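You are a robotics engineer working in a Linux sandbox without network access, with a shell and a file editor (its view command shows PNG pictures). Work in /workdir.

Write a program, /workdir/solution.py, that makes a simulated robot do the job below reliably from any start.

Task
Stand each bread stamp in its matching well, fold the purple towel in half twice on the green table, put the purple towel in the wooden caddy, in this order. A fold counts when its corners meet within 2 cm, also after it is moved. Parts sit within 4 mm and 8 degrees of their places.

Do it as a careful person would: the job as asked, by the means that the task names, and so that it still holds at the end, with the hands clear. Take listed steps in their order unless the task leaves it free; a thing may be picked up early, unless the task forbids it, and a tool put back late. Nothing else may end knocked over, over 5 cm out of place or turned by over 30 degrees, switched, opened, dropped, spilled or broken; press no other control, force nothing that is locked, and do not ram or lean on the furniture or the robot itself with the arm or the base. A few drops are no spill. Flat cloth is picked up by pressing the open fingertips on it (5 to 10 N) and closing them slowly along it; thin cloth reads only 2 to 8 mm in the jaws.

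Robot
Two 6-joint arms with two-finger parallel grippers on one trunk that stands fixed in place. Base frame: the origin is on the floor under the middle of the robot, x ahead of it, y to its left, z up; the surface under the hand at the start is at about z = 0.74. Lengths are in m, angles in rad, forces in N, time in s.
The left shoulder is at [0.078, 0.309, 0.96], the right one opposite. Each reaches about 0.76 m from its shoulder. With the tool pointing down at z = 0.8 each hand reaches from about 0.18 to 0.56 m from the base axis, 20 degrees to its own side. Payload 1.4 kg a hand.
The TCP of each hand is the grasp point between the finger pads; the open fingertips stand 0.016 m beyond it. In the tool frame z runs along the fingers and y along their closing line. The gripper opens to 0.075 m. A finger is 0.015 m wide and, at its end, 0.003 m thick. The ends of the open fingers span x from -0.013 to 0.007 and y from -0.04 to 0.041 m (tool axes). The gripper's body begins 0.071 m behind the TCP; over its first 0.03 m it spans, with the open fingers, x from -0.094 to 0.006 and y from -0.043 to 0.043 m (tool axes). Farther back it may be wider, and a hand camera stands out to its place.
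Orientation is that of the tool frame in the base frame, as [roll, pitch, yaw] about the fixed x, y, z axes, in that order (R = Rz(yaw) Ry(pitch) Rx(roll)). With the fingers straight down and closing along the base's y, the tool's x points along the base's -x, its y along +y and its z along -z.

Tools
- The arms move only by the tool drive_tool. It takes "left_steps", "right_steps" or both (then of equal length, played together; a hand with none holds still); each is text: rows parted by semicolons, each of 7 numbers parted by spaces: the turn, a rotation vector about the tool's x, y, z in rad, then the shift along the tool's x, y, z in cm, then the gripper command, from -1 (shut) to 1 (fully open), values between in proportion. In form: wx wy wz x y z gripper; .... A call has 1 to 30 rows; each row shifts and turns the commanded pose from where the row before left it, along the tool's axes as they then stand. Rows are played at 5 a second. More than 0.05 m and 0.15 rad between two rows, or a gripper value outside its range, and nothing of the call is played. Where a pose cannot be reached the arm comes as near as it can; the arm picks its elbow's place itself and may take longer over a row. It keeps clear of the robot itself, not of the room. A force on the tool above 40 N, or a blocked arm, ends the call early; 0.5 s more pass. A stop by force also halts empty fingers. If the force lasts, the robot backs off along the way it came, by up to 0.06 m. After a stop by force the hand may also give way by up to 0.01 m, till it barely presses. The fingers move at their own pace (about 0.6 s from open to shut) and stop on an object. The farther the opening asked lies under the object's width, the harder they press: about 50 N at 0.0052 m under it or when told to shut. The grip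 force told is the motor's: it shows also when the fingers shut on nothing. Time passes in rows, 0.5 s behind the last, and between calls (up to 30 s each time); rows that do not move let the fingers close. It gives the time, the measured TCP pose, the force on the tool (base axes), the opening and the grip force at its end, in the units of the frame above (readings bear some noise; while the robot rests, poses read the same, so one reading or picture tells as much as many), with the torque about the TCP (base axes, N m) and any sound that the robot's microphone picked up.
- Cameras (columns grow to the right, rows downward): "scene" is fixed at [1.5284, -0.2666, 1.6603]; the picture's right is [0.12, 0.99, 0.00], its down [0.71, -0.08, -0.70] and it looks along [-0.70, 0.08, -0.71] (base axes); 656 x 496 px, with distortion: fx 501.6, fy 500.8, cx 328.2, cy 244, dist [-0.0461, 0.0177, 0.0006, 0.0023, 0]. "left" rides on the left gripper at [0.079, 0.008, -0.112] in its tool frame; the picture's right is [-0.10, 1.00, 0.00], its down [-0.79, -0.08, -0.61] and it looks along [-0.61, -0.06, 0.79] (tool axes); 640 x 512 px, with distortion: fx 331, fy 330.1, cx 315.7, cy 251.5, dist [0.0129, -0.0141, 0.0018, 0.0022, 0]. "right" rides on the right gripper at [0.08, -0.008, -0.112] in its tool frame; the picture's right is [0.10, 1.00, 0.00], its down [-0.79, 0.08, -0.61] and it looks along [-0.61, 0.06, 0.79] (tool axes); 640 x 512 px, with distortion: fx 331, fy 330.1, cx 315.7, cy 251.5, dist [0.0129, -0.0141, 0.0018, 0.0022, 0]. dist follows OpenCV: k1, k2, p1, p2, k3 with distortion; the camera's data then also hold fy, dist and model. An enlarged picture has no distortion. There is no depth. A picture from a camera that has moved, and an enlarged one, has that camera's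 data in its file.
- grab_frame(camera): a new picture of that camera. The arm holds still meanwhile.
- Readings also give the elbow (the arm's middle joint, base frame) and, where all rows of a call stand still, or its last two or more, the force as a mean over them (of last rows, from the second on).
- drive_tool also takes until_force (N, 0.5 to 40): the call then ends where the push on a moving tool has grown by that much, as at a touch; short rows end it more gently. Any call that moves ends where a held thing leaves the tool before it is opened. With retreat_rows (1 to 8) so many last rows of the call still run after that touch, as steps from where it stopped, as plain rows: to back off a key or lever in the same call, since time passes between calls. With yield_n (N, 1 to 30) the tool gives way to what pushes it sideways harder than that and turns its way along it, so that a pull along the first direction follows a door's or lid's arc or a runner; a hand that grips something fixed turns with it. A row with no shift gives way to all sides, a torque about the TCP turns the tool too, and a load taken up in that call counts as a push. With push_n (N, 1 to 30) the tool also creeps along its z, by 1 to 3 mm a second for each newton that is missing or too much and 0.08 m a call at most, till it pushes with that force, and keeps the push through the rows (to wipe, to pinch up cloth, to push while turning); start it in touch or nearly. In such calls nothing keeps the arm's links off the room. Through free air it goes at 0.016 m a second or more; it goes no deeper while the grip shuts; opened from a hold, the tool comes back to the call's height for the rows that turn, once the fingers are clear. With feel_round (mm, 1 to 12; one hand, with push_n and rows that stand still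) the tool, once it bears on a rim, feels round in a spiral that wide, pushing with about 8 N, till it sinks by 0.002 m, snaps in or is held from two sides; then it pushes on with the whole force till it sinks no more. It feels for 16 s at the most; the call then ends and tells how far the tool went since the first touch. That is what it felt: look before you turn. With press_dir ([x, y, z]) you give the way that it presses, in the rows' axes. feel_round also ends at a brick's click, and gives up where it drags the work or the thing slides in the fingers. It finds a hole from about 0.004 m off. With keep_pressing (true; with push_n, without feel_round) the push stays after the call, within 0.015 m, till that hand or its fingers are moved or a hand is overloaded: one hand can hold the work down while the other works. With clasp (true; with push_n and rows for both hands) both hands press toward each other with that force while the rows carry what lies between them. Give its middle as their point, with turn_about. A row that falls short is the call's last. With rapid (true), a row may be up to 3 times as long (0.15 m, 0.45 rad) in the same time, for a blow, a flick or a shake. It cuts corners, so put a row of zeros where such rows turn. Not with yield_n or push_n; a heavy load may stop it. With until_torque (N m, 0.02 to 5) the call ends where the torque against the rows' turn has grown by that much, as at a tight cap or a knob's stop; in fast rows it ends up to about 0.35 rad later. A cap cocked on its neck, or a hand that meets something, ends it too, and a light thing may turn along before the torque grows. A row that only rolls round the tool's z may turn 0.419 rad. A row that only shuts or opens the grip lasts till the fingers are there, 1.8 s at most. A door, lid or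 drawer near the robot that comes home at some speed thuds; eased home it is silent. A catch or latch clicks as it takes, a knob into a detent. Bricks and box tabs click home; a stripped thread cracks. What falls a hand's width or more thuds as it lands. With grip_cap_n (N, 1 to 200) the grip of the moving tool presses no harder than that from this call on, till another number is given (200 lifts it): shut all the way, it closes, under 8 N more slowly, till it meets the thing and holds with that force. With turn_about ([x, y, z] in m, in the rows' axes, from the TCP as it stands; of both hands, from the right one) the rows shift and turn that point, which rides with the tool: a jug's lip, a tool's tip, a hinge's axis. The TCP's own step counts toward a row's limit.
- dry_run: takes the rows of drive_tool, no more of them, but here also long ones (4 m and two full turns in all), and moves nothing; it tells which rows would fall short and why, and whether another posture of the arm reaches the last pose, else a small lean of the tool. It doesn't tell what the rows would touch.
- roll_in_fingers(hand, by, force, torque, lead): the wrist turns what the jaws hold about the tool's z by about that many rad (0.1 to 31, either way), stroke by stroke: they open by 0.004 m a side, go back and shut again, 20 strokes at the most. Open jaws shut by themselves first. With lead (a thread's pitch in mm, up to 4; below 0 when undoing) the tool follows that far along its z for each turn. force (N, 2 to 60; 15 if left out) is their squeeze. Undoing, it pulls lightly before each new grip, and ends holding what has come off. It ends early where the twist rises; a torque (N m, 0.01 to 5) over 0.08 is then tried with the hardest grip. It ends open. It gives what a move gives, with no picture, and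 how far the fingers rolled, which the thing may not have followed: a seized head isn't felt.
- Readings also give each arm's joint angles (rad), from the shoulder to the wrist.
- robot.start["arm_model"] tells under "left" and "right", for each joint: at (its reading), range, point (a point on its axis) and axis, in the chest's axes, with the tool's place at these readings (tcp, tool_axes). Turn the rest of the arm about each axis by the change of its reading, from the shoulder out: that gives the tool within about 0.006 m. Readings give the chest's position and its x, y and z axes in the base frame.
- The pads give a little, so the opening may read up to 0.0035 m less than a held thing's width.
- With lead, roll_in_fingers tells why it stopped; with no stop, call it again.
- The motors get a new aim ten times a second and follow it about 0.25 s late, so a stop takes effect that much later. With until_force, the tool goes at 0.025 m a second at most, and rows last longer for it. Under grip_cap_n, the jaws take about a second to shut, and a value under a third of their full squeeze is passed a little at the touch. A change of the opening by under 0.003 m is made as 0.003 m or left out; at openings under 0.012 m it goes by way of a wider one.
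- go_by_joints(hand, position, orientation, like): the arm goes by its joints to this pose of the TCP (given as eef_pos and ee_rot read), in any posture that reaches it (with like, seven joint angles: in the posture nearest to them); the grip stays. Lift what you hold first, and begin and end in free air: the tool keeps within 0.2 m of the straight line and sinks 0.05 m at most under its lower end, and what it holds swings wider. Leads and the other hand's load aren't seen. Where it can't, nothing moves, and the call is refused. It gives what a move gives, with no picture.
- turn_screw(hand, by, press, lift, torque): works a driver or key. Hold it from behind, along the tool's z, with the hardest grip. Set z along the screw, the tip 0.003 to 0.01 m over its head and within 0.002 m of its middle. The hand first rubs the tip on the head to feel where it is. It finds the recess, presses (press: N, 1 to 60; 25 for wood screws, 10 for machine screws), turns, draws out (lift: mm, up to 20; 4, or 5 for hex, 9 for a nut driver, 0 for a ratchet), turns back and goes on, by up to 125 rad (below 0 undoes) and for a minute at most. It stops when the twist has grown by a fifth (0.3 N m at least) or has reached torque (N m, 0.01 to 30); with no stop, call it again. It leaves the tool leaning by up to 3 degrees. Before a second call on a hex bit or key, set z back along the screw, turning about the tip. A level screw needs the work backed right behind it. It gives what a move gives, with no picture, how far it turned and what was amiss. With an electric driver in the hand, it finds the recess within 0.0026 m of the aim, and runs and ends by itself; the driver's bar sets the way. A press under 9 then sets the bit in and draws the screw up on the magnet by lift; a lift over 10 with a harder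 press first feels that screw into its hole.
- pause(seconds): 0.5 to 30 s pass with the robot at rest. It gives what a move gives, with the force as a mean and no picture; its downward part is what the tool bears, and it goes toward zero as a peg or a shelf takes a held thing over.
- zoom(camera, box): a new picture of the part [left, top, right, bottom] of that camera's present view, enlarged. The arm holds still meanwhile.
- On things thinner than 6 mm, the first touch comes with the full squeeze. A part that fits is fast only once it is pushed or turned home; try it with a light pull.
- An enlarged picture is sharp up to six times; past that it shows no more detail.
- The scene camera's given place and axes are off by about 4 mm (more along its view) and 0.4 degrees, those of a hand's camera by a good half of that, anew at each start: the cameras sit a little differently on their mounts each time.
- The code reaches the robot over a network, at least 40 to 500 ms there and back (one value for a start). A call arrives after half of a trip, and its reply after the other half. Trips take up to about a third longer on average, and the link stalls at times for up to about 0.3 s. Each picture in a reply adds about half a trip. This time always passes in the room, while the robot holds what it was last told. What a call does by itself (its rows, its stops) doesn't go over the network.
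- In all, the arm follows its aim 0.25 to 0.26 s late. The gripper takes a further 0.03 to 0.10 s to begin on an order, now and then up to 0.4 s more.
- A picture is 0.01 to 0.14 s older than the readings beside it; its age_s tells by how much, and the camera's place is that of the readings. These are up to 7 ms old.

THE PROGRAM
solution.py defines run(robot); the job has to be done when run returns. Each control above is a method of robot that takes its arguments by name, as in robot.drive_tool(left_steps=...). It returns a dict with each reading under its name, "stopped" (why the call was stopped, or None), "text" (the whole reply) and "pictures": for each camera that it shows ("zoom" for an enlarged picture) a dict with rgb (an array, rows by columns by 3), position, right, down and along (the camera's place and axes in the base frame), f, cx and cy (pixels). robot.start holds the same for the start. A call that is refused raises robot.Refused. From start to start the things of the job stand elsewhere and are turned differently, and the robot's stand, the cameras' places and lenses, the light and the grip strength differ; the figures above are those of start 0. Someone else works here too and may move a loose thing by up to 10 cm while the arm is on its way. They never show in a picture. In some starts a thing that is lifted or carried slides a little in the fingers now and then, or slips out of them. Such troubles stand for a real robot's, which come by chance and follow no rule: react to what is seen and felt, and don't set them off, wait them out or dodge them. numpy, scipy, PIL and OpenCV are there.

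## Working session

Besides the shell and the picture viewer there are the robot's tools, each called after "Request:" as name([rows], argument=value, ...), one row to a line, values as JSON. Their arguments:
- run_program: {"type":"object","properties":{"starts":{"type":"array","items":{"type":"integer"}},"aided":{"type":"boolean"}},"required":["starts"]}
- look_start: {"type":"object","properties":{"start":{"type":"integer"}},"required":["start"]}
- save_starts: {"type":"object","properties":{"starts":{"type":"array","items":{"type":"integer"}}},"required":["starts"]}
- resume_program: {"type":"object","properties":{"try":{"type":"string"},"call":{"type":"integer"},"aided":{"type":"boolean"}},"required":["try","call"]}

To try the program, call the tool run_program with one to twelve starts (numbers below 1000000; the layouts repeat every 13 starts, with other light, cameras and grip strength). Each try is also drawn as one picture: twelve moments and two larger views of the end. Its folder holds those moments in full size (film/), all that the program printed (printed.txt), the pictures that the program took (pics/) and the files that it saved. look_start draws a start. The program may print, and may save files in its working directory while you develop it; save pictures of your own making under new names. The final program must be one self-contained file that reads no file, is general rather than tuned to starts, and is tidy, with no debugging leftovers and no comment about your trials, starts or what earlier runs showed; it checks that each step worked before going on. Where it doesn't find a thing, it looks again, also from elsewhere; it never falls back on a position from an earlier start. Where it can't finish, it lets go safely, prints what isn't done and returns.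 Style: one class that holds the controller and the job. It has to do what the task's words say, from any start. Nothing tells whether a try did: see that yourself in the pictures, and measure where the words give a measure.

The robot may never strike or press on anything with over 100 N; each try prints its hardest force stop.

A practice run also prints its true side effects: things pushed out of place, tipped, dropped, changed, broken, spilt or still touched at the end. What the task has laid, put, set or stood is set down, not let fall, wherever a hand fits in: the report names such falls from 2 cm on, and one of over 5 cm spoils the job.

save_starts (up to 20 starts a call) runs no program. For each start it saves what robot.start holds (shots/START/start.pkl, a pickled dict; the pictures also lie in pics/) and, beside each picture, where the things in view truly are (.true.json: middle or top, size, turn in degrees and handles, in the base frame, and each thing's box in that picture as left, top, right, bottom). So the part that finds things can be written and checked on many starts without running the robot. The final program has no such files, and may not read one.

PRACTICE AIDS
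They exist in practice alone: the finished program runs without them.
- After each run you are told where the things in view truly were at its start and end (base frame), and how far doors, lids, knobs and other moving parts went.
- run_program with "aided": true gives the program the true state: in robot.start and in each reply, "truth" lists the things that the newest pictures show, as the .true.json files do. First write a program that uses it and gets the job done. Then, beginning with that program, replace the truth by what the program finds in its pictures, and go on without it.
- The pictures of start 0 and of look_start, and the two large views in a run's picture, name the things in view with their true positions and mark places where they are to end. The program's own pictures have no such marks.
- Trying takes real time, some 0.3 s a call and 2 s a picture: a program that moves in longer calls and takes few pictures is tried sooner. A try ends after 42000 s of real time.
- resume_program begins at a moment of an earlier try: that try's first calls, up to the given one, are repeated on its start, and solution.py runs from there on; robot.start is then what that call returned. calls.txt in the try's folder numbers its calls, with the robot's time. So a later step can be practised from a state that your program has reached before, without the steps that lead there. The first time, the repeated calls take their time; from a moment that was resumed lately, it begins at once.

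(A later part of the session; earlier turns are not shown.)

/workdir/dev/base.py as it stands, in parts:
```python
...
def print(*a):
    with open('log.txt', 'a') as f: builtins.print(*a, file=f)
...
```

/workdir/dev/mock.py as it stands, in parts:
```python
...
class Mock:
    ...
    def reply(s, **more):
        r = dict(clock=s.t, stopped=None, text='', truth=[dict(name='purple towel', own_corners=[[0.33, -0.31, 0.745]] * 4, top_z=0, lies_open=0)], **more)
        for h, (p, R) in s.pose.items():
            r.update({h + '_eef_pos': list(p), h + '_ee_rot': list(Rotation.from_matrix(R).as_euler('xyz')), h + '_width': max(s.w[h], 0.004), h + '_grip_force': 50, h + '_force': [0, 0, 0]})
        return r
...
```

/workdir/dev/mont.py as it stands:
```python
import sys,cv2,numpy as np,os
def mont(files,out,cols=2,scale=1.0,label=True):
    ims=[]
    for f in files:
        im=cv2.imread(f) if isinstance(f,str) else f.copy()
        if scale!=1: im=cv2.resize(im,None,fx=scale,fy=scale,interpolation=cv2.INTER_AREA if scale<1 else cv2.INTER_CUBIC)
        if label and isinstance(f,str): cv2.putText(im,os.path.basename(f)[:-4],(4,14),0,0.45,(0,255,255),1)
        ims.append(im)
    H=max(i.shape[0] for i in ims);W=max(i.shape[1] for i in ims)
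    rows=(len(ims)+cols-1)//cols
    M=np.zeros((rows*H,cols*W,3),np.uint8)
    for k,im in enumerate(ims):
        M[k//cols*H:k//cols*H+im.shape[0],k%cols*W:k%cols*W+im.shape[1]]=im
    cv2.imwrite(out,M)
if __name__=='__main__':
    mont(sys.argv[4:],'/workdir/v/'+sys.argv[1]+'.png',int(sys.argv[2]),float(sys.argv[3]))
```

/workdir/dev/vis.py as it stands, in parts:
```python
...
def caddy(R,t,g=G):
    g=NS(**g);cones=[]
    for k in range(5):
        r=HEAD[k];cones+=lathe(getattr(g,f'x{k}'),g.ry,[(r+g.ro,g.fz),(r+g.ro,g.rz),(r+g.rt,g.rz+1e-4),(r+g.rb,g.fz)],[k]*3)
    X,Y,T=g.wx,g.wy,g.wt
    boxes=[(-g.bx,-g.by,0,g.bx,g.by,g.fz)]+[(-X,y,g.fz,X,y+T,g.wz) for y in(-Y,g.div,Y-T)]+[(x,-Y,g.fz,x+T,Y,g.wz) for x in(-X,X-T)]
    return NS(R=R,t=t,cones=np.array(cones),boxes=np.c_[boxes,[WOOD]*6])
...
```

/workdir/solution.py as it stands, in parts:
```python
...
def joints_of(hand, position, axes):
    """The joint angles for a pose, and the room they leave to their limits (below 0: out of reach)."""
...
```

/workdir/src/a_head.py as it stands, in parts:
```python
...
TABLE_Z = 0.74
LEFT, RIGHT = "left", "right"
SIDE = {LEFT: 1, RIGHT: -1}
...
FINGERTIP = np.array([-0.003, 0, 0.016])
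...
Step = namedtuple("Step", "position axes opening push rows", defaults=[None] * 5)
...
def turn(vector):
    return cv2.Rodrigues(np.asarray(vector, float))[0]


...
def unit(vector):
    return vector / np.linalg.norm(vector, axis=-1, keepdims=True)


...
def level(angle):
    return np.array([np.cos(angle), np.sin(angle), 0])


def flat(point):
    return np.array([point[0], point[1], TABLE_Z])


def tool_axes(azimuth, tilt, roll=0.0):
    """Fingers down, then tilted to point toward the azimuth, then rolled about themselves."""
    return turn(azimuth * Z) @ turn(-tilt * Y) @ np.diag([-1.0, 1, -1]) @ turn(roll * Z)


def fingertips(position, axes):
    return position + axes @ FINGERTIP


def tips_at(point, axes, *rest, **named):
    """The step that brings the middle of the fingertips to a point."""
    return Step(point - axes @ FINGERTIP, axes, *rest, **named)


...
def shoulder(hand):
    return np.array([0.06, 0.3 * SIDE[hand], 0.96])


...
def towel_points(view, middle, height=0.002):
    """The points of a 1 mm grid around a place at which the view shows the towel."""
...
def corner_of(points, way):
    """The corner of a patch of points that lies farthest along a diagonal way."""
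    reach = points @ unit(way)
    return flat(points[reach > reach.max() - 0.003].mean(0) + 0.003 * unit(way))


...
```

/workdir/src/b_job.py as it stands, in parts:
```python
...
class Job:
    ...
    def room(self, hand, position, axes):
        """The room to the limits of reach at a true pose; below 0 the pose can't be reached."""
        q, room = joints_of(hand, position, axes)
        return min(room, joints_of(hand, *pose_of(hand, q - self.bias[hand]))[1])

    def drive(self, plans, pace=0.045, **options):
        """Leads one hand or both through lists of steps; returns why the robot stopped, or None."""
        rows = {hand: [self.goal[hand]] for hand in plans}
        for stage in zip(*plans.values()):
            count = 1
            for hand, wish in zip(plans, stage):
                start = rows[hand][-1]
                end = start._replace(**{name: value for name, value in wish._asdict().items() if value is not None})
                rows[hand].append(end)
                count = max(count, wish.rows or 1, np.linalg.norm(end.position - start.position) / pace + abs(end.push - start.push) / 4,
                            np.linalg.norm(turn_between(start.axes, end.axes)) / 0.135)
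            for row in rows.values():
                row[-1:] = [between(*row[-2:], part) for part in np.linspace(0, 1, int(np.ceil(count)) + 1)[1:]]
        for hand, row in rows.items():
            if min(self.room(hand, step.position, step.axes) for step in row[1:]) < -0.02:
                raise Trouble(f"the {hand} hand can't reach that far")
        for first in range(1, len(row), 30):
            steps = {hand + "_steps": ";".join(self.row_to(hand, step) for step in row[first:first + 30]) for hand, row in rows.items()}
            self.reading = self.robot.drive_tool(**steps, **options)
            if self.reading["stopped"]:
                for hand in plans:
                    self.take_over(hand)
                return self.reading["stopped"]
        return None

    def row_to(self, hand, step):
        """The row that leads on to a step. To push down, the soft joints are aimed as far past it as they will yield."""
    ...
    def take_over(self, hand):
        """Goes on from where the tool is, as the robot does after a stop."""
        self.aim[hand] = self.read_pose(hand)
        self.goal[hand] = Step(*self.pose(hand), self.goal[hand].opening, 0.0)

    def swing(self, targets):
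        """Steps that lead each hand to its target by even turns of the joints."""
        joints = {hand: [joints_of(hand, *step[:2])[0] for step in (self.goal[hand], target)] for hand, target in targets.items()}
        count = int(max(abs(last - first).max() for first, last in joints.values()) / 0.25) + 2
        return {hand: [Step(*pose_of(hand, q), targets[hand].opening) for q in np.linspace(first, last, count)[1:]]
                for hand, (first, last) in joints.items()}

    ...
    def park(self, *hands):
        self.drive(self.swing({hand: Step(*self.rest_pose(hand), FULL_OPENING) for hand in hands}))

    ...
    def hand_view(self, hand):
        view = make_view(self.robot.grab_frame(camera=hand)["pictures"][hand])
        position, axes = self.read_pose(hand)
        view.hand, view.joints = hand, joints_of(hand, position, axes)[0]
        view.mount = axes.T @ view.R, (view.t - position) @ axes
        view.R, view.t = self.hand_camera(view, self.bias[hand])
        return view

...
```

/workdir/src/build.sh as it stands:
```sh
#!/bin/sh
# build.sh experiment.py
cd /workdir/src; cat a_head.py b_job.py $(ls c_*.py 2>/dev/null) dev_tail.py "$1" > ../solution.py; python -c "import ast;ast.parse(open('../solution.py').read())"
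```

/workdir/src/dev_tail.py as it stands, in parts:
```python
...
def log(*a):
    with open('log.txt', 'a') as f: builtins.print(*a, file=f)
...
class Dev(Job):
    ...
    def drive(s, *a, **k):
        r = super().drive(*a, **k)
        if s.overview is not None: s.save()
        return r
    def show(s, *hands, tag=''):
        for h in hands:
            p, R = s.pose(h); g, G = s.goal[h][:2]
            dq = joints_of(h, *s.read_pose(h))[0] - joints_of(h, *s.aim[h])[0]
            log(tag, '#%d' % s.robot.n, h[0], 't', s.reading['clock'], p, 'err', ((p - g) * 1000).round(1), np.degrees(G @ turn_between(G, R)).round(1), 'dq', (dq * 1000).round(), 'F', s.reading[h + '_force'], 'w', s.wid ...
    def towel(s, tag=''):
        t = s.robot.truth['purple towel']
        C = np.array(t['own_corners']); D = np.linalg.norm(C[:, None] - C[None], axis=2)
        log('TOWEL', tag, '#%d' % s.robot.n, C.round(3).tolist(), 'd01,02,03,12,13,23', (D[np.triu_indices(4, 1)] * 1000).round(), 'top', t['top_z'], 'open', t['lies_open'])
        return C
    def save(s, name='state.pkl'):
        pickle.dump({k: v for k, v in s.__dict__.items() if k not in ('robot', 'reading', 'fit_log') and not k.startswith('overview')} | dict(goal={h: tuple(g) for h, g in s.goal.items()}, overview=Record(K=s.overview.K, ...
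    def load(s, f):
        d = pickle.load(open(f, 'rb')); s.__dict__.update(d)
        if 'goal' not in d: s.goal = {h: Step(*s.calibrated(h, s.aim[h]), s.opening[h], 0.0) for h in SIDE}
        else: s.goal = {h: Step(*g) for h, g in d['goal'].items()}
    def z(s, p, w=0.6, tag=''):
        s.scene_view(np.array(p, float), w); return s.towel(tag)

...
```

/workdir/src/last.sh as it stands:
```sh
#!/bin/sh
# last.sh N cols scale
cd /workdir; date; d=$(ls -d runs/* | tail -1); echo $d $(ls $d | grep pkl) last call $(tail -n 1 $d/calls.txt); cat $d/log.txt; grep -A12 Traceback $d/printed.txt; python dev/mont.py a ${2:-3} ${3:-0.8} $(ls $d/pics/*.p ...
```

```bash
cd /workdir/src; python - <<'EOF'
s=open('b_job.py').read()
s=s.replace('''            if self.reading["stopped"]:
                for hand in plans:
                    self.take_over(hand)
                return self.reading["stopped"]
''','''            stop = self.reading["stopped"] or ("out of reach" if "out of reach" in self.reading["text"] else None)
            if stop:
                for hand in plans:
                    self.take_over(hand)
                return stop
''')
open('b_job.py','w').write(s)
EOF
cat >> dev_tail.py <<'EOF'
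def tilted(j, h, p, az, least, room=0.1):
    way = np.cross(unit(flat(p) - flat(shoulder(h))), Z)
    for t in np.arange(least, 1.3, 0.02):
        R = turn(t * way) @ tool_axes(az, 0)
        if j.room(h, p - R @ FINGERTIP, R) > room: break
    return tips_at(p, R, push=0)
def dry(j, plans):
    aim, goal = dict(j.aim), dict(j.goal)
    k = {h + '_steps': ';'.join(j.row_to(h, s._replace(opening=0.0)) for s in plans[h]) for h in plans}
    j.aim, j.goal = aim, goal
    return j.robot.dry_run(**k)
EOF
cat > e18.py <<'EOF'
def run(robot):
    j = Dev(robot); j.load('/workdir/runs/028_start4/007_state.pkl'); t0 = time.time()
    cx, cy = j.caddy.t[:2]; wall = cy - 0.137; span = 0.146
    path = [([0.385, -0.217, 0.9], 1, 0.5), ([0.42, wall - 0.2, 0.9], 0.75, 0.7), ([0.44, wall - 0.15, 0.9], 0.5, 0.8), ([cx - 0.01, wall - 0.1, 0.9], 0.25, 0.8), ([cx, wall - 0.05, 0.9], 0, 0.8)]
    path += [([cx, wall + dy, TABLE_Z + z], 0, l) for dy, z, l in ((0.02, 0.135, 0.8), (0.06, 0.085, 0.8), (0.1, 0.045, 0.72), (0.15, 0.025, 0.62))]
    az = {LEFT: (-110, -45), RIGHT: (5, 90)}
    def at(h, m, f, lean): return tilted(j, h, np.array(m) + SIDE[h] * span / 2 * level(f * np.pi / 2), np.radians(az[h][0] + f * (az[h][1] - az[h][0])), lean if h == RIGHT else 0.4 * f)
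    def go(part, pace=0.03):
        log(j.drive({h: [at(h, *p) for p in part] for h in SIDE}, pace=pace)); j.show(*SIDE)
    go(path[:5]); j.z([cx, wall - 0.05, 0.83], 0.45, 'turned')
    go(path[5:7], 0.02); j.z([cx, wall + 0.03, 0.78], 0.45, 'wall')
    go(path[7:], 0.02); j.z([cx, wall + 0.1, 0.76], 0.45, 'laid')
    m = np.array(path[-1][0])
    j.drive({h: [Step(opening=0.025, rows=2), at(h, m + [0, 0.015, -0.003], 0, 0.62), at(h, m + [0, 0.0, 0.1], 0, 0.7)] for h in SIDE}, pace=0.025); j.z([cx, wall + 0.1, 0.76], 0.45, 'open')
    j.park(RIGHT); j.park(LEFT); j.z([cx, wall + 0.1, 0.75], 0.4, 'in')
    log('real', time.time() - t0)
EOF
./build.sh e18.py; cd ..; python dev/mock.py runs/028_start4/007_state.pkl runs/024_start4/pics/074_zoom | tail -3
```

```text
  TEXT 10 
real 0.37700700759887695
mock time 20.0
```

Request:
resume_program(try="028_start4", call=63, aided=true)

```text
start 4: the program ran to its end; ended at 155 s after 11 calls; force stops 0; side effects: none; picture: runs/030_start4/film.png
truly, at the start (base frame, m): wooden caddy middle [0.47, 0.19, 0.755], turned 90.0 degrees; smallest bread stamp middle [0.479, 0.393, 0.796], turned 92.0 degrees; small bread stamp middle [0.612, 0.427, 0.796], turned 101.0 degrees; medium bread stamp middle [0.342, 0.416, 0.796], turned -164.0 degrees; large bread stamp middle [0.418, 0.391, 0.796], turned 92.0 degrees; largest bread stamp middle [0.546, 0.395, 0.796], turned 92.0 degrees; purple towel middle [0.457, -0.304, 0.741], its own corners [[0.643, -0.087, 0.741], [0.329, -0.055, 0.742], [0.278, -0.513, 0.741], [0.593, -0.546, 0.74]], 100% lying open; green table top [0.67, 0.07, 0.74], turned 90.0 degrees; wooden caddy top [0.47, 0.154, 0.748], turned 90.0 degrees; stamp board middle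 [0.482, 0.393, 0.745], turned 92.0 degrees
truly, at the end (base frame, m): wooden caddy middle [0.47, 0.19, 0.755], turned 90.0 degrees; smallest bread stamp middle [0.479, 0.393, 0.796], turned 92.0 degrees; small bread stamp middle [0.612, 0.427, 0.796], turned 101.0 degrees; medium bread stamp middle [0.342, 0.416, 0.796], turned -164.0 degrees; large bread stamp middle [0.418, 0.391, 0.796], turned 92.0 degrees; largest bread stamp middle [0.546, 0.395, 0.796], turned 92.0 degrees; purple towel middle [0.475, 0.19, 0.761], its own corners [[0.405, 0.108, 0.749], [0.411, 0.096, 0.75], [0.4, 0.086, 0.749], [0.429, 0.072, 0.749]], 20% lying open; green table top [0.67, 0.07, 0.74], turned 90.0 degrees; wooden caddy top [0.47, 0.154, 0.748], turned 90.0 degrees; stamp board middle [0.482, 0.393, 0.745], turned 92.0 degrees
```

```bash
cd /workdir; src/last.sh 5 3 0.8 2>&1 | cut -c1-300
```

```text
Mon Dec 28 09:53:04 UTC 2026
runs/030_start4 001_state.pkl 003_state.pkl 005_state.pkl 007_state.pkl 009_state.pkl 010_state.pkl last call 74 154.9 s zoom
None
 #1 l t 127.7 [0.5427 0.0063 0.9124] err [-2.7 -0.1 -2.2] [-0.   1.1  0.6] dq [  1.  13. -22.  24.  -7.  14.] F [-4.1, 1.8, -1.2] w 0.0038 57.0
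 #1 r t 127.7 [ 0.3957 -0.0113  0.911 ] err [ 3.4 -4.4  1.6] [-0.7 -0.2 -0.3] dq [ -9.  -2.  -9.  16.   6. -11.] F [-2.4, -2.6, -0.9] w 0.0032 15.6
TOWEL turned #2 [[0.381, 0.025, 0.77], [0.382, 0.016, 0.76], [0.378, 0.008, 0.756], [0.392, -0.001, 0.75]] d01,02,03,12,13,23 [13. 22. 35. 10. 22. 18.] top 0.92 open 0.11
None
 #3 l t 130.4 [0.5494 0.1133 0.8445] err [ 0.2 -0.5  3.5] [-0.1 -0.1  0.6] dq [  1.   4. -21.  16.   1.  11.] F [-2.1, 0.7, -0.5] w 0.0038 56.7
 #3 r t 130.4 [0.3954 0.099  0.8381] err [ 2.  -2.9  3.5] [-0.4 -0.4 -0.4] dq [ -3. -12.   2.  10.  10.  -4.] F [-4.0, -3.6, 0.0] w 0.0032 16.1
TOWEL wall #4 [[0.397, 0.062, 0.749], [0.404, 0.058, 0.768], [0.39, 0.049, 0.78], [0.411, 0.039, 0.793]] d01,02,03,12,13,23 [21. 34. 52. 21. 32. 27.] top 0.85 open 0.14
None
 #5 l t 132.5 [0.553  0.2005 0.7854] err [ 2.6 -2.8  4.4] [ 0.2 -0.7  0.1] dq [  6.  -2. -13.   4.   7.   8.] F [6.3, -3.6, 0.3] w 0.0038 57.2
 #5 r t 132.5 [0.4019 0.1935 0.7831] err [6.6 0.6 6.1] [ 0.3 -0.7  0. ] dq [ -7.  -0. -21.  10.   1. -10.] F [-6.0, -8.7, 1.4] w 0.0032 15.7
TOWEL laid #6 [[0.403, 0.107, 0.749], [0.409, 0.095, 0.75], [0.398, 0.086, 0.749], [0.427, 0.072, 0.749]] d01,02,03,12,13,23 [13. 22. 42. 14. 29. 32.] top 0.79 open 0.17
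TOWEL open #8 [[0.405, 0.108, 0.749], [0.411, 0.096, 0.75], [0.4, 0.086, 0.749], [0.429, 0.072, 0.749]] d01,02,03,12,13,23 [13. 23. 43. 15. 30. 32.] top 0.808 open 0.2
TOWEL in #11 [[0.405, 0.108, 0.749], [0.411, 0.096, 0.75], [0.4, 0.086, 0.749], [0.429, 0.072, 0.749]] d01,02,03,12,13,23 [13. 23. 43. 15. 30. 32.] top 0.808 open 0.2
real 672.8382530212402
```

View /workdir/v/a.png

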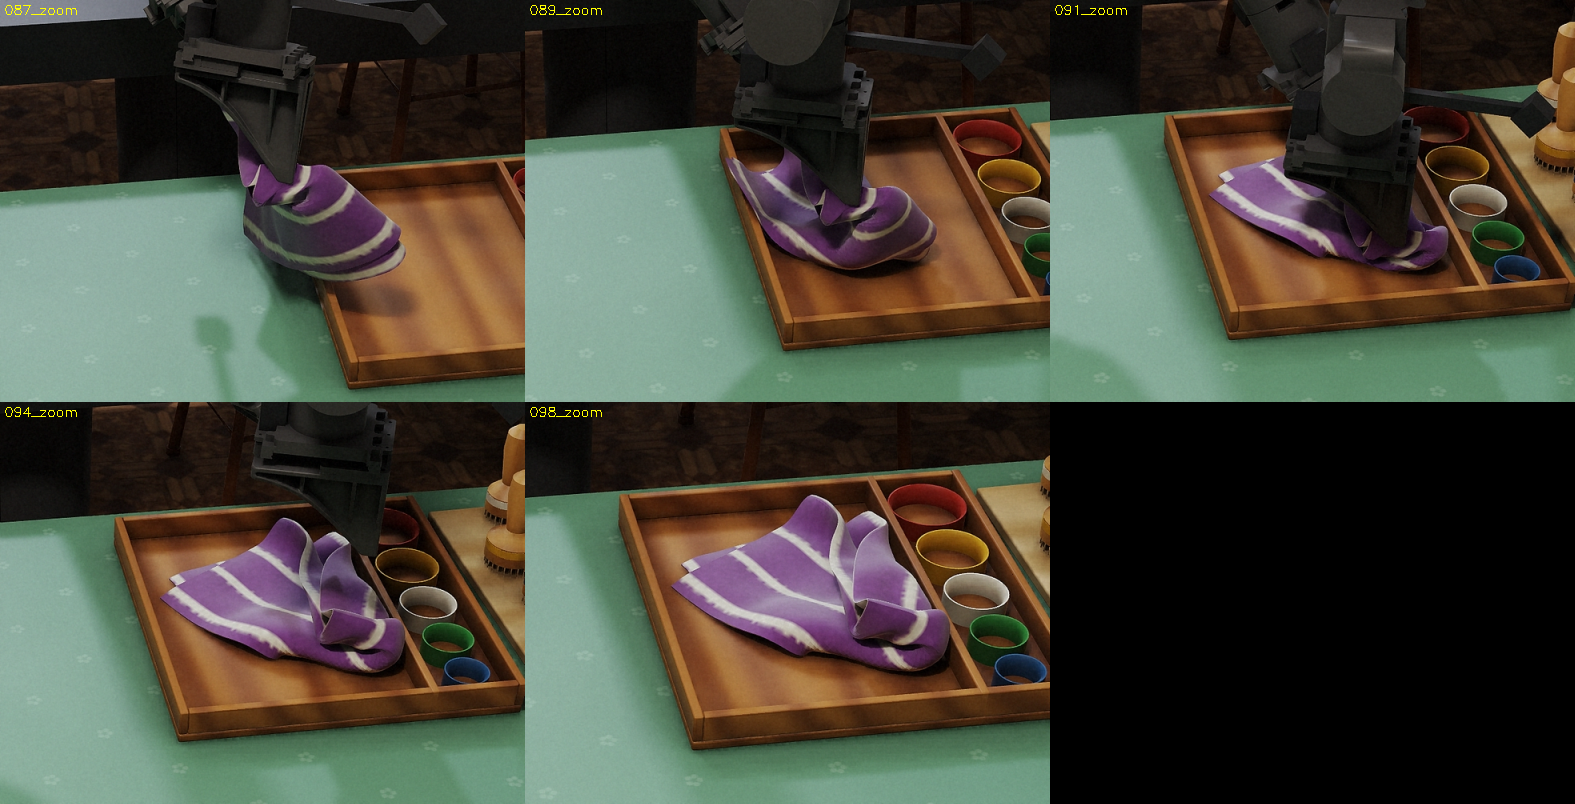

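```bash
cd /workdir/src; cat > e19.py <<'EOF'
def run(robot):
    j = Dev(robot); j.load('/workdir/runs/025_start4/002_state.pkl'); t0 = time.time(); j.take_over(LEFT); j.goal[LEFT] = j.goal[LEFT]._replace(opening=0.0)
    B, A = j.B, j.A; log(B)
    j.row_to(LEFT, tips_at(B - 0.002 * Z, A, 0.0, 8.0))
    cx, cy = j.caddy.t[:2]; wall = cy - 0.137
    def at(x, dy, z, tilt, back=0.0):
        p = np.array([x, wall + dy, TABLE_Z + z]); R = turn(back * X) @ tool_axes(0, tilt); log(p, j.room(LEFT, *tips_at(p, R)[:2]))
        return tips_at(p, R, push=0)
    y0 = B[1] - wall
    j.drive({LEFT: [at(B[0], y0 + 0.015, 0.025, 0.5), at(0.44, -0.06, 0.075, 0.4, -0.2), at(0.45, -0.01, 0.085, 0.3, -0.2)]}, pace=0.025); j.z([0.44, wall - 0.08, 0.76], 0.42, 'before')
    j.drive({LEFT: [at(0.455, 0.04, 0.08, 0.2, -0.2), at(0.46, 0.11, 0.05, 0.1, -0.1)]}, pace=0.02); j.z([0.45, wall + 0.03, 0.76], 0.42, 'on')
    j.drive({LEFT: [at(0.46, 0.17, 0.045, 0.1), at(0.46, 0.195, 0.07, 0.1)]}, pace=0.02); j.z([0.46, wall + 0.1, 0.76], 0.42, 'in')
    j.drive({LEFT: [at(0.46, 0.178, 0.025, 0.1, 0.1), Step(opening=0.03, rows=2), at(0.46, 0.178, 0.12, 0.1, 0.1)]}, pace=0.025); j.z([0.46, wall + 0.1, 0.76], 0.42, 'open')
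    log('real', time.time() - t0)
EOF
./build.sh e19.py; cd ..; python dev/mock.py runs/025_start4/002_state.pkl runs/024_start4/pics/074_zoom | grep -v TEXT; tail -n 5 runs/025_start4/calls.txt; head -3 runs/027_start4/printed.txt; tail -n 9 runs/027_start4/calls.txt | head -3
```

```text
[ 0.412 -0.155  0.74 ]
[ 0.412 -0.14   0.765] 0.21878594954728714
[ 0.44   -0.0095  0.815 ] 1.046058344217691
[0.45   0.0405 0.825 ] 0.9223628917016153
[0.455  0.0905 0.82  ] 0.8229419457832365
[0.46   0.1605 0.79  ] 0.7260030194943786
[0.46   0.2205 0.785 ] 0.733752092972524
[0.46   0.2455 0.81  ] 0.6668311957377654
[0.46   0.2285 0.765 ] 0.7649604614937725
[0.46   0.2285 0.86  ] 0.4606990749351756
real 0.25130414962768555
mock time 8.6
58 114.4 s grab_frame
59 116.0 s drive_tool
60 116.2 s grab_frame
61 119.6 s drive_tool
62 119.7 s grab_frame
Traceback (most recent call last):
62 119.7 s grab_frame
63 123.0 s drive_tool
64 123.1 s zoom
```

Request:
resume_program(try="025_start4", call=62, aided=true)

```text
start 4: the program ran to its end; ended at 130 s after 8 calls; force stops 0; side effects: none; picture: runs/031_start4/film.png
truly, at the start (base frame, m): wooden caddy middle [0.47, 0.19, 0.755], turned 90.0 degrees; smallest bread stamp middle [0.479, 0.393, 0.796], turned 92.0 degrees; small bread stamp middle [0.612, 0.427, 0.796], turned 101.0 degrees; medium bread stamp middle [0.342, 0.416, 0.796], turned -164.0 degrees; large bread stamp middle [0.418, 0.391, 0.796], turned 92.0 degrees; largest bread stamp middle [0.546, 0.395, 0.796], turned 92.0 degrees; purple towel middle [0.457, -0.304, 0.741], its own corners [[0.643, -0.087, 0.741], [0.329, -0.055, 0.742], [0.278, -0.513, 0.741], [0.593, -0.546, 0.74]], 100% lying open; green table top [0.67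, 0.07, 0.74], turned 90.0 degrees; wooden caddy top [0.47, 0.154, 0.748], turned 90.0 degrees; stamp board middle [0.482, 0.393, 0.745], turned 92.0 degrees
truly, at the end (base frame, m): wooden caddy middle [0.47, 0.19, 0.755], turned 90.0 degrees; smallest bread stamp middle [0.479, 0.393, 0.796], turned 92.0 degrees; small bread stamp middle [0.612, 0.427, 0.796], turned 101.0 degrees; medium bread stamp middle [0.342, 0.416, 0.796], turned -164.0 degrees; large bread stamp middle [0.418, 0.391, 0.796], turned 92.0 degrees; largest bread stamp middle [0.546, 0.395, 0.796], turned 92.0 degrees; purple towel middle [0.43, 0.167, 0.757], its own corners [[0.332, 0.126, 0.772], [0.333, 0.097, 0.764], [0.333, 0.074, 0.763], [0.333, 0.078, 0.759]], 24% lying open; green table top [0.67, 0.07, 0.74], turned 90.0 degrees; wooden caddy top [0.47, 0.154, 0.748], turned 90.0 degrees; stamp board middle [0.482, 0.393, 0.745], turned 92.0 degrees
```

```bash
cd /workdir; src/last.sh 4 2 0.9 2>&1 | cut -c1-300 | grep -v '^\['
```

```text
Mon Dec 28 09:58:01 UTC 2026
runs/031_start4 001_state.pkl 003_state.pkl 005_state.pkl 007_state.pkl last call 70 130.0 s zoom
TOWEL before #2 [[0.312, -0.063, 0.746], [0.314, -0.089, 0.743], [0.314, -0.108, 0.743], [0.314, -0.103, 0.741]] d01,02,03,12,13,23 [26. 45. 40. 19. 14.  5.] top 0.856 open 0.23
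TOWEL on #4 [[0.318, 0.034, 0.771], [0.323, 0.014, 0.746], [0.321, -0.011, 0.743], [0.321, -0.005, 0.741]] d01,02,03,12,13,23 [32. 53. 49. 25. 20.  6.] top 0.837 open 0.26
TOWEL in #6 [[0.332, 0.123, 0.771], [0.333, 0.096, 0.764], [0.333, 0.074, 0.763], [0.333, 0.077, 0.759]] d01,02,03,12,13,23 [28. 50. 48. 22. 20.  5.] top 0.85 open 0.24
TOWEL open #8 [[0.332, 0.126, 0.772], [0.333, 0.097, 0.764], [0.333, 0.074, 0.763], [0.333, 0.078, 0.759]] d01,02,03,12,13,23 [30. 53. 50. 23. 20.  6.] top 0.804 open 0.24
real 110.14094924926758
```

View /workdir/v/a.png

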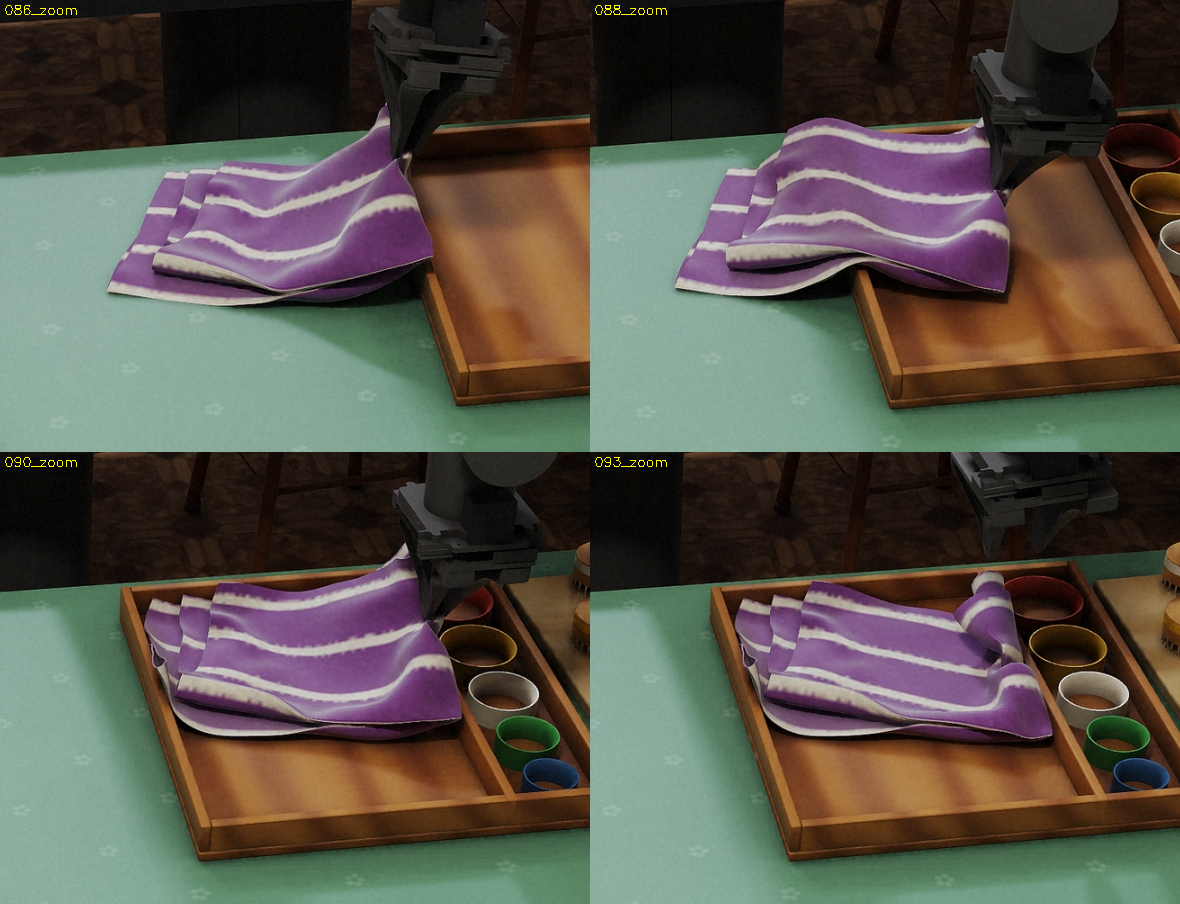

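```bash
cd /workdir/src; cat >> dev_tail.py <<'EOF'
def shovel(j, h, edge, inward, base, s=0.035, lead=0.015, rise=0.005, most=0.45, push=6, n=6):
    """outer tip slides on the table from lead outside the edge to s inside it; inner tip stays rise above the table"""
    def st(g, z=-0.002, **k):
        a = min(most, np.arcsin(min(1, rise / max(g, 1e-3)))); R = turn(a * np.cross(inward, Z)) @ base
        way = R[:, 1] * np.sign(R[:, 1] @ inward); inner = edge + s * inward
        return tips_at(inner + (z + g * np.sin(a)) * Z - g / 2 * way, R, g, **k)
    g0 = s + lead
    j.drive({h: [st(g0, 0.02), st(g0, 0.006), st(g0, push=push, rows=3)] + [st(g) for g in np.linspace(g0, 0.008, n + 1)[1:]] + [Step(opening=0.0), Step(rows=2)]})
    if j.reading[h + '_grip_force'] < 15: log('weak'); j.drive({h: [Step(opening=0.008), Step(opening=0.0), Step(rows=2)]})
    return st(0.008)
EOF
cat > e20.py <<'EOF'
def run(robot):
    j = Dev(robot); j.load('/workdir/runs/025_start4/002_state.pkl'); t0 = time.time()
    edge = flat([0.412, -0.107]); A = j.A
    S = shovel(j, LEFT, edge, -Y, tool_axes(0, 0.5), s=0.04, lead=0.018); j.show(LEFT); j.hand_view(LEFT); j.z([0.42, -0.17, 0.76], 0.3, 'pinched')
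    p = fingertips(*S[:2])
    j.drive({LEFT: [tips_at(p + [0, 0.015, 0.025], S.axes, push=0), tips_at(p + [0.02, 0.12, 0.07], S.axes)]}, pace=0.025); j.show(LEFT); j.hand_view(LEFT); j.z([0.43, -0.08, 0.76], 0.35, 'before')
    log('real', time.time() - t0)
EOF
./build.sh e20.py; cd ..; python dev/mock.py runs/025_start4/002_state.pkl runs/024_start4/pics/074_zoom | grep -v TEXT
```

```text
real 0.19022750854492188
mock time 5.6
```

Request:
resume_program(try="025_start4", call=60, aided=true)

```text
start 4: the program ran to its end; ended at 123 s after 6 calls; force stops 0; side effects: bc towel is still touched; picture: runs/032_start4/film.png
truly, at the start (base frame, m): wooden caddy middle [0.47, 0.19, 0.755], turned 90.0 degrees; smallest bread stamp middle [0.479, 0.393, 0.796], turned 92.0 degrees; small bread stamp middle [0.612, 0.427, 0.796], turned 101.0 degrees; medium bread stamp middle [0.342, 0.416, 0.796], turned -164.0 degrees; large bread stamp middle [0.418, 0.391, 0.796], turned 92.0 degrees; largest bread stamp middle [0.546, 0.395, 0.796], turned 92.0 degrees; purple towel middle [0.457, -0.304, 0.741], its own corners [[0.643, -0.087, 0.741], [0.329, -0.055, 0.742], [0.278, -0.513, 0.741], [0.593, -0.546, 0.74]], 100% lying open; green table top [0.67, 0.07, 0.74], turned 90.0 degrees; wooden caddy top [0.47, 0.154, 0.748], turned 90.0 degrees; stamp board middle [0.482, 0.393, 0.745], turned 92.0 degrees
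truly, at the end (base frame, m): wooden caddy middle [0.47, 0.19, 0.755], turned 90.0 degrees; smallest bread stamp middle [0.479, 0.393, 0.796], turned 92.0 degrees; small bread stamp middle [0.612, 0.427, 0.796], turned 101.0 degrees; medium bread stamp middle [0.342, 0.416, 0.796], turned -164.0 degrees; large bread stamp middle [0.418, 0.391, 0.796], turned 92.0 degrees; largest bread stamp middle [0.546, 0.395, 0.796], turned 92.0 degrees; purple towel middle [0.433, -0.084, 0.762], its own corners [[0.342, -0.161, 0.744], [0.357, -0.177, 0.744], [0.36, -0.19, 0.743], [0.358, -0.186, 0.741]], 24% lying open; green table top [0.67, 0.07, 0.74], turned 90.0 degrees; wooden caddy top [0.47, 0.154, 0.748], turned 90.0 degrees; stamp board middle [0.482, 0.393, 0.745], turned 92.0 degrees
```

```bash
cd /workdir; src/last.sh 4 2 0.9 2>&1 | cut -c1-300 | grep -v '^\['
```

```text
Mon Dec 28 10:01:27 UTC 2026
runs/032_start4 001_state.pkl 004_state.pkl last call 66 123.3 s zoom
 #1 l t 120.1 [ 0.404  -0.1351  0.7606] err [2.3 2.9 9.5] [ 1.1 -1.3  0.2] dq [  3. -67. -21. -62.  23.  -4.] F [-2.1, 2.9, 10.5] w 0.0036 37.5
TOWEL pinched #3 [[0.317, -0.284, 0.745], [0.329, -0.298, 0.744], [0.33, -0.307, 0.743], [0.329, -0.302, 0.741]] d01,02,03,12,13,23 [18. 26. 22.  9.  5.  5.] top 0.774 open 0.25
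 #4 l t 122.9 [ 0.4198 -0.0189  0.8181] err [-1.9 -1.  -3. ] [ 0.6 -0.3  0.2] dq [10.  4.  5. -7. 18.  4.] F [4.7, -4.0, -2.2] w 0.0034 36.1
TOWEL before #6 [[0.342, -0.161, 0.744], [0.357, -0.177, 0.744], [0.36, -0.19, 0.743], [0.358, -0.186, 0.741]] d01,02,03,12,13,23 [22. 34. 30. 13. 10.  5.] top 0.829 open 0.24
real 68.59094190597534
```

View /workdir/v/a.png

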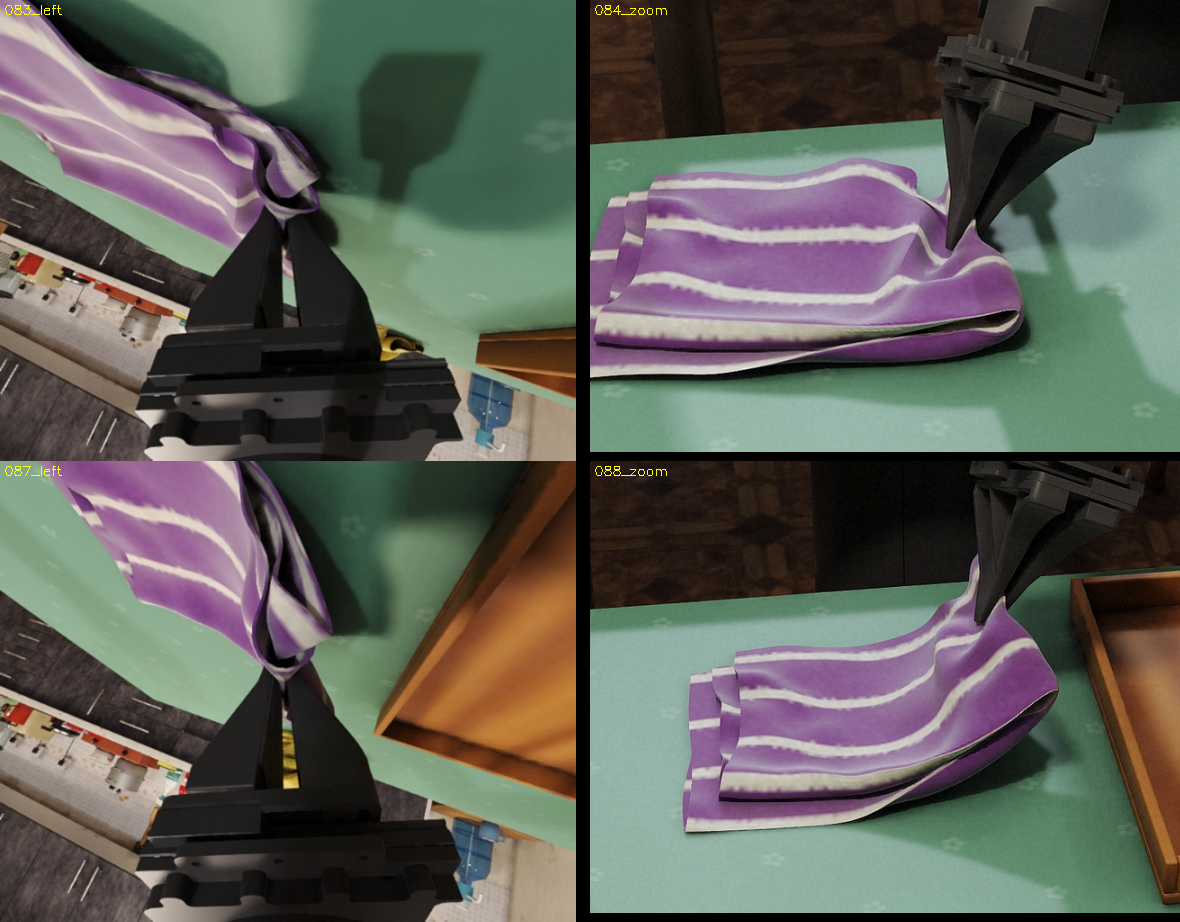

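```bash
cd /workdir; cat > /tmp/k.py <<'EOF'
import sys,json,glob; sys.path.insert(0,'/workdir')
from solution import *
def room(h,p,R): return joints_of(h,*tips_at(np.array(p),R)[:2])[1]
for s in range(13):
    T={t['name']+('t' if 'top' in t else ''):t for t in json.load(open(glob.glob(f'shots/{s}/pics/*scene*.true.json')[0]))['things']}
    cx,cy,_=T['wooden caddy']['centre']; out=[]
    for p in ([cx+0.09,cy-0.045,0.94],[cx,cy-0.045,0.86],[cx-0.095,cy-0.045,0.765]):
        best=None
        for phi in range(0,60,3):
            ok=[round(l,2) for l in np.arange(0,1.5,0.05) if max(room(RIGHT,p,tool_axes(np.radians(phi),l,r)) for r in (-np.pi/2,))>0.05]
            if ok: best=(phi,float(ok[0]),float(ok[-1])); break
        out.append(best)
    print(s,cx,cy,T['wooden caddy']['yaw'],out)
print('mirror release')
for x in (0.39,0.44):
  for y in (-0.25,-0.2,-0.15,-0.1,-0.05):
    print(x,y,[(t,float(round(max([l for l in np.arange(-0.5,1.2,0.05) if room(RIGHT,[x,y,0.752],turn(-l*X)@tool_axes(0,t))>0.05],default=-9),2))) for t in (0,0.15,0.3,0.45)])
EOF
python /tmp/k.py
```

```text
0 0.476 0.097 89.0 [(0, 0.8, 1.45), (0, 0.4, 1.45), (0, 0.0, 1.45)]
1 0.47 0.19 90.0 [(0, 1.25, 1.45), (0, 0.85, 1.45), (0, 0.45, 1.45)]
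2 0.47 0.19 90.0 [(0, 1.25, 1.45), (0, 0.85, 1.45), (0, 0.45, 1.45)]
3 0.52 0.24 90.0 [(18, 1.4, 1.45), (3, 1.35, 1.45), (0, 1.15, 1.45)]
4 0.47 0.19 90.0 [(0, 1.25, 1.45), (0, 0.85, 1.45), (0, 0.45, 1.45)]
5 0.52 0.24 90.0 [(18, 1.4, 1.45), (3, 1.35, 1.45), (0, 1.15, 1.45)]
6 0.47 0.14 90.0 [(0, 1.0, 1.45), (0, 0.55, 1.45), (0, 0.1, 1.45)]
7 0.471 0.199 89.0 [(0, 1.3, 1.45), (0, 0.9, 1.45), (0, 0.5, 1.45)]
8 0.47 0.19 90.0 [(0, 1.25, 1.45), (0, 0.85, 1.45), (0, 0.45, 1.45)]
9 0.52 0.19 90.0 [(3, 1.45, 1.45), (0, 1.0, 1.45), (0, 0.6, 1.45)]
10 0.52 0.19 90.0 [(3, 1.45, 1.45), (0, 1.0, 1.45), (0, 0.6, 1.45)]
11 0.52 0.19 90.0 [(3, 1.45, 1.45), (0, 1.0, 1.45), (0, 0.6, 1.45)]
12 0.47 0.14 90.0 [(0, 1.0, 1.45), (0, 0.55, 1.45), (0, 0.1, 1.45)]
mirror release
0.39 -0.25 [(0, 1.05), (0.15, 1.15), (0.3, 1.15), (0.45, 1.15)]
0.39 -0.2 [(0, 0.9), (0.15, 1.05), (0.3, 1.15), (0.45, 1.15)]
0.39 -0.15 [(0, 0.75), (0.15, 0.9), (0.3, 1.05), (0.45, 1.15)]
0.39 -0.1 [(0, 0.6), (0.15, 0.75), (0.3, 0.9), (0.45, 1.0)]
0.39 -0.05 [(0, 0.45), (0.15, 0.6), (0.3, 0.7), (0.45, 0.85)]
0.44 -0.25 [(0, 0.95), (0.15, 1.15), (0.3, 1.15), (0.45, 1.15)]
0.44 -0.2 [(0, 0.8), (0.15, 1.0), (0.3, 1.15), (0.45, 1.15)]
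0.44 -0.15 [(0, 0.6), (0.15, 0.8), (0.3, 1.0), (0.45, 1.15)]
0.44 -0.1 [(0, 0.45), (0.15, 0.65), (0.3, 0.8), (0.45, 0.95)]
0.44 -0.05 [(0, 0.25), (0.15, 0.45), (0.3, 0.6), (0.45, 0.8)]
```

```bash
cd /workdir/src; cat > e21.py <<'EOF'
def run(robot):
    j = Dev(robot); j.load('/workdir/runs/019_start4/003_state.pkl'); t0 = time.time()
    s = 0.027; cx, cy = j.caddy.t[:2]
    M = flat([0.395, -0.44]); A = tool_axes(0, 0.0)
    j.drive(j.swing({RIGHT: tips_at(M + 0.08 * Z - 0.04 * X, A, 0.045)}))
    P = towel_points(j.hand_view(RIGHT), M, 0.003)
    corner, back = corner_of(P, -X - Y), corner_of(P, X - Y)
    line = corner[0] + 0.072; edge = flat([line, P[abs(P[:, 0] - line) < 0.01][:, 1].min()]); log(corner, back, 'edge', edge); j.towel()
    B = edge + s * Y; j.rel = corner - B
    S = shovel(j, RIGHT, edge, Y, A, s=s, lead=0.015, rise=0.003, most=0.3, n=5); j.show(RIGHT); j.hand_view(RIGHT)
    y_open = min(-0.085, cy - 0.225); top = flat([line, y_open - 0.31])
    j.drive({RIGHT: [tips_at(B + 0.02 * Z, S.axes, push=0, rows=2), tips_at(top + 0.18 * Z, A)]}, pace=0.025)
    C = j.z([0.39, -0.25, 0.8], 0.55, 'up') + j.off; j.save()
    T = flat((C[0] + C[1]) / 2); E = T + [-j.rel[0], j.rel[1], 0]; log('E', E)
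    def L(a, t): return turn(-a * X) @ tool_axes(0, t)
    j.drive({RIGHT: [tips_at(E - 0.13 * Y + 0.125 * Z, L(0.3, 0.1)), tips_at(E - 0.05 * Y + 0.055 * Z, L(0.6, 0.2)), tips_at(E + 0.012 * Z, L(0.8, 0.25))]}, pace=0.02)
    j.show(RIGHT); j.z([0.39, -0.17, 0.75], 0.4, 'down'); j.save()
    j.drive({RIGHT: [tips_at(E + 0.015 * Z, L(0.8, 0.25), 0.025, rows=2), Step(rows=1), tips_at(E + 0.02 * Z + 0.04 * Y, L(0.65, 0.3), rows=3), tips_at(E + 0.1 * Z + 0.04 * Y, L(0.3, 0.3))]})
    j.park(RIGHT); j.z([0.39, -0.19, 0.75], 0.35, 'folded')
    j.drive(j.swing({LEFT: tips_at(flat([line - 0.04, y_open]) + 0.08 * Z, tool_axes(0, 0.2), 0.05)})); j.hand_view(LEFT)
    log('real', time.time() - t0)
EOF
./build.sh e21.py; cd ..; ls runs/019_start4/pics runs/023_start4/pics | head -30; sed -i 's/own_corners=\[\[0.33, -0.31, 0.745\]\] \* 4/own_corners=[eval(os.environ.get("C", "[0.33, -0.31, 0.745]"))] * 4/' dev/mock.py; C="[0.32,-0.085,0.74]" python dev/mock.py runs/019_start4/003_state.pkl $(ls runs/019_start4/pics/*zoom.png | tail -1) 2>&1 | grep -v TEXT
```

```text
runs/019_start4/pics:
046_zoom.json
046_zoom.png
050_zoom.json
050_zoom.png
053_right.json
053_right.png

runs/023_start4/pics:
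051_zoom.json
051_zoom.png
053_right.json
053_right.png
056_right.json
056_right.png
060_right.json
060_right.png
062_right.json
062_right.png
063_zoom.json
063_zoom.png
066_zoom.json
066_zoom.png
068_zoom.json
068_zoom.png
[ 0.3206 -0.4624  0.74  ] [ 0.4793 -0.4673  0.74  ] edge [ 0.3926 -0.464   0.74  ]
E [ 0.3984 -0.1129  0.74  ]
real 0.4777708053588867
mock time 21.5
```

Request:
resume_program(try="019_start4", call=38, aided=true)

```text
start 4: the program crashed; ended at 93 s after 6 calls; force stops 0; side effects: bc towel is still touched; picture: runs/033_start4/film.png
truly, at the start (base frame, m): wooden caddy middle [0.47, 0.19, 0.755], turned 90.0 degrees; smallest bread stamp middle [0.479, 0.393, 0.796], turned 92.0 degrees; small bread stamp middle [0.612, 0.427, 0.796], turned 101.0 degrees; medium bread stamp middle [0.342, 0.416, 0.796], turned -164.0 degrees; large bread stamp middle [0.418, 0.391, 0.796], turned 92.0 degrees; largest bread stamp middle [0.546, 0.395, 0.796], turned 92.0 degrees; purple towel middle [0.457, -0.304, 0.741], its own corners [[0.643, -0.087, 0.741], [0.329, -0.055, 0.742], [0.278, -0.513, 0.741], [0.593, -0.546, 0.74]], 100% lying open; green table top [0.67, 0.07, 0.74], turned 90.0 degrees; wooden caddy top [0.47, 0.154, 0.748], turned 90.0 degrees; stamp board middle [0.482, 0.393, 0.745], turned 92.0 degrees
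truly, at the end (base frame, m): wooden caddy middle [0.47, 0.19, 0.755], turned 90.0 degrees; smallest bread stamp middle [0.479, 0.393, 0.796], turned 92.0 degrees; small bread stamp middle [0.612, 0.427, 0.796], turned 101.0 degrees; medium bread stamp middle [0.342, 0.416, 0.796], turned -164.0 degrees; large bread stamp middle [0.418, 0.391, 0.796], turned 92.0 degrees; largest bread stamp middle [0.546, 0.395, 0.796], turned 92.0 degrees; purple towel middle [0.386, -0.249, 0.788], its own corners [[0.33, -0.026, 0.741], [0.321, -0.034, 0.743], [0.338, -0.405, 0.931], [0.332, -0.408, 0.923]], 41% lying open; green table top [0.67, 0.07, 0.74], turned 90.0 degrees; wooden caddy top [0.47, 0.154, 0.748], turned 90.0 degrees; stamp board middle [0.482, 0.393, 0.745], turned 92.0 degrees
Traceback (most recent call last):
  File "solution.py", line 794, in run
    j.drive({RIGHT: [tips_at(E - 0.13 * Y + 0.125 * Z, L(0.3, 0.1)), tips_at(E - 0.05 * Y + 0.055 * Z, L(0.6, 0.2)), tips_at(E + 0.012 * Z, L(0.8, 0.25))]}, pace=0.02)
    ~~~~~~~^^^^^^^^^^^^^^^^^^^^^^^^^^^^^^^^^^^^^^^^^^^^^^^^^^^^^^^^^^^^^^^^^^^^^^^^^^^^^^^^^^^^^^^^^^^^^^^^^^^^^^^^^^^^^^^^^^^^^^^^^^^^^^^^^^^^^^^^^^^^^^^^^^^^^^^^^^^^
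  File "solution.py", line 720, in drive
    r = super().drive(*a, **k)
  File "solution.py", line 507, in drive
    raise Trouble(f"the {hand} hand can't reach that far")
<run_path>.Trouble: the right hand can't reach that far
```

```bash
cd /workdir; src/last.sh 6 3 0.8 2>&1 | cut -c1-300
```

```text
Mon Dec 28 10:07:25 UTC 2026
runs/033_start4 001_state.pkl 003_state.pkl 005_state.pkl 006_state.pkl last call 44 93.1 s zoom
[ 0.3229 -0.4595  0.74  ] [ 0.4759 -0.4618  0.74  ] edge [ 0.3949 -0.461   0.74  ]
TOWEL  #2 [[0.327, 0.009, 0.741], [0.32, 0.001, 0.743], [0.324, -0.455, 0.743], [0.322, -0.451, 0.741]] d01,02,03,12,13,23 [ 11. 464. 460. 456. 452.   5.] top 0.756 open 0.52
 #3 r t 90.1 [ 0.4008 -0.4464  0.7546] err [ 8.9 -3.9  0.1] [-1.7 -1.7  0.1] dq [  7. -32. -13.  10.  -5.  13.] F [0.0, 1.7, 6.5] w 0.0022 27.5
TOWEL up #6 [[0.33, -0.026, 0.741], [0.321, -0.034, 0.743], [0.339, -0.405, 0.931], [0.333, -0.408, 0.923]] d01,02,03,12,13,23 [ 12. 424. 423. 416. 415.  10.] top 0.936 open 0.42
E [ 0.4039 -0.058   0.74  ]
Traceback (most recent call last):
  File "solution.py", line 794, in run
    j.drive({RIGHT: [tips_at(E - 0.13 * Y + 0.125 * Z, L(0.3, 0.1)), tips_at(E - 0.05 * Y + 0.055 * Z, L(0.6, 0.2)), tips_at(E + 0.012 * Z, L(0.8, 0.25))]}, pace=0.02)
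    ~~~~~~~^^^^^^^^^^^^^^^^^^^^^^^^^^^^^^^^^^^^^^^^^^^^^^^^^^^^^^^^^^^^^^^^^^^^^^^^^^^^^^^^^^^^^^^^^^^^^^^^^^^^^^^^^^^^^^^^^^^^^^^^^^^^^^^^^^^^^^^^^^^^^^^^^^^^^^^^^^^^
  File "solution.py", line 720, in drive
    r = super().drive(*a, **k)
  File "solution.py", line 507, in drive
    raise Trouble(f"the {hand} hand can't reach that far")
<run_path>.Trouble: the right hand can't reach that far
```

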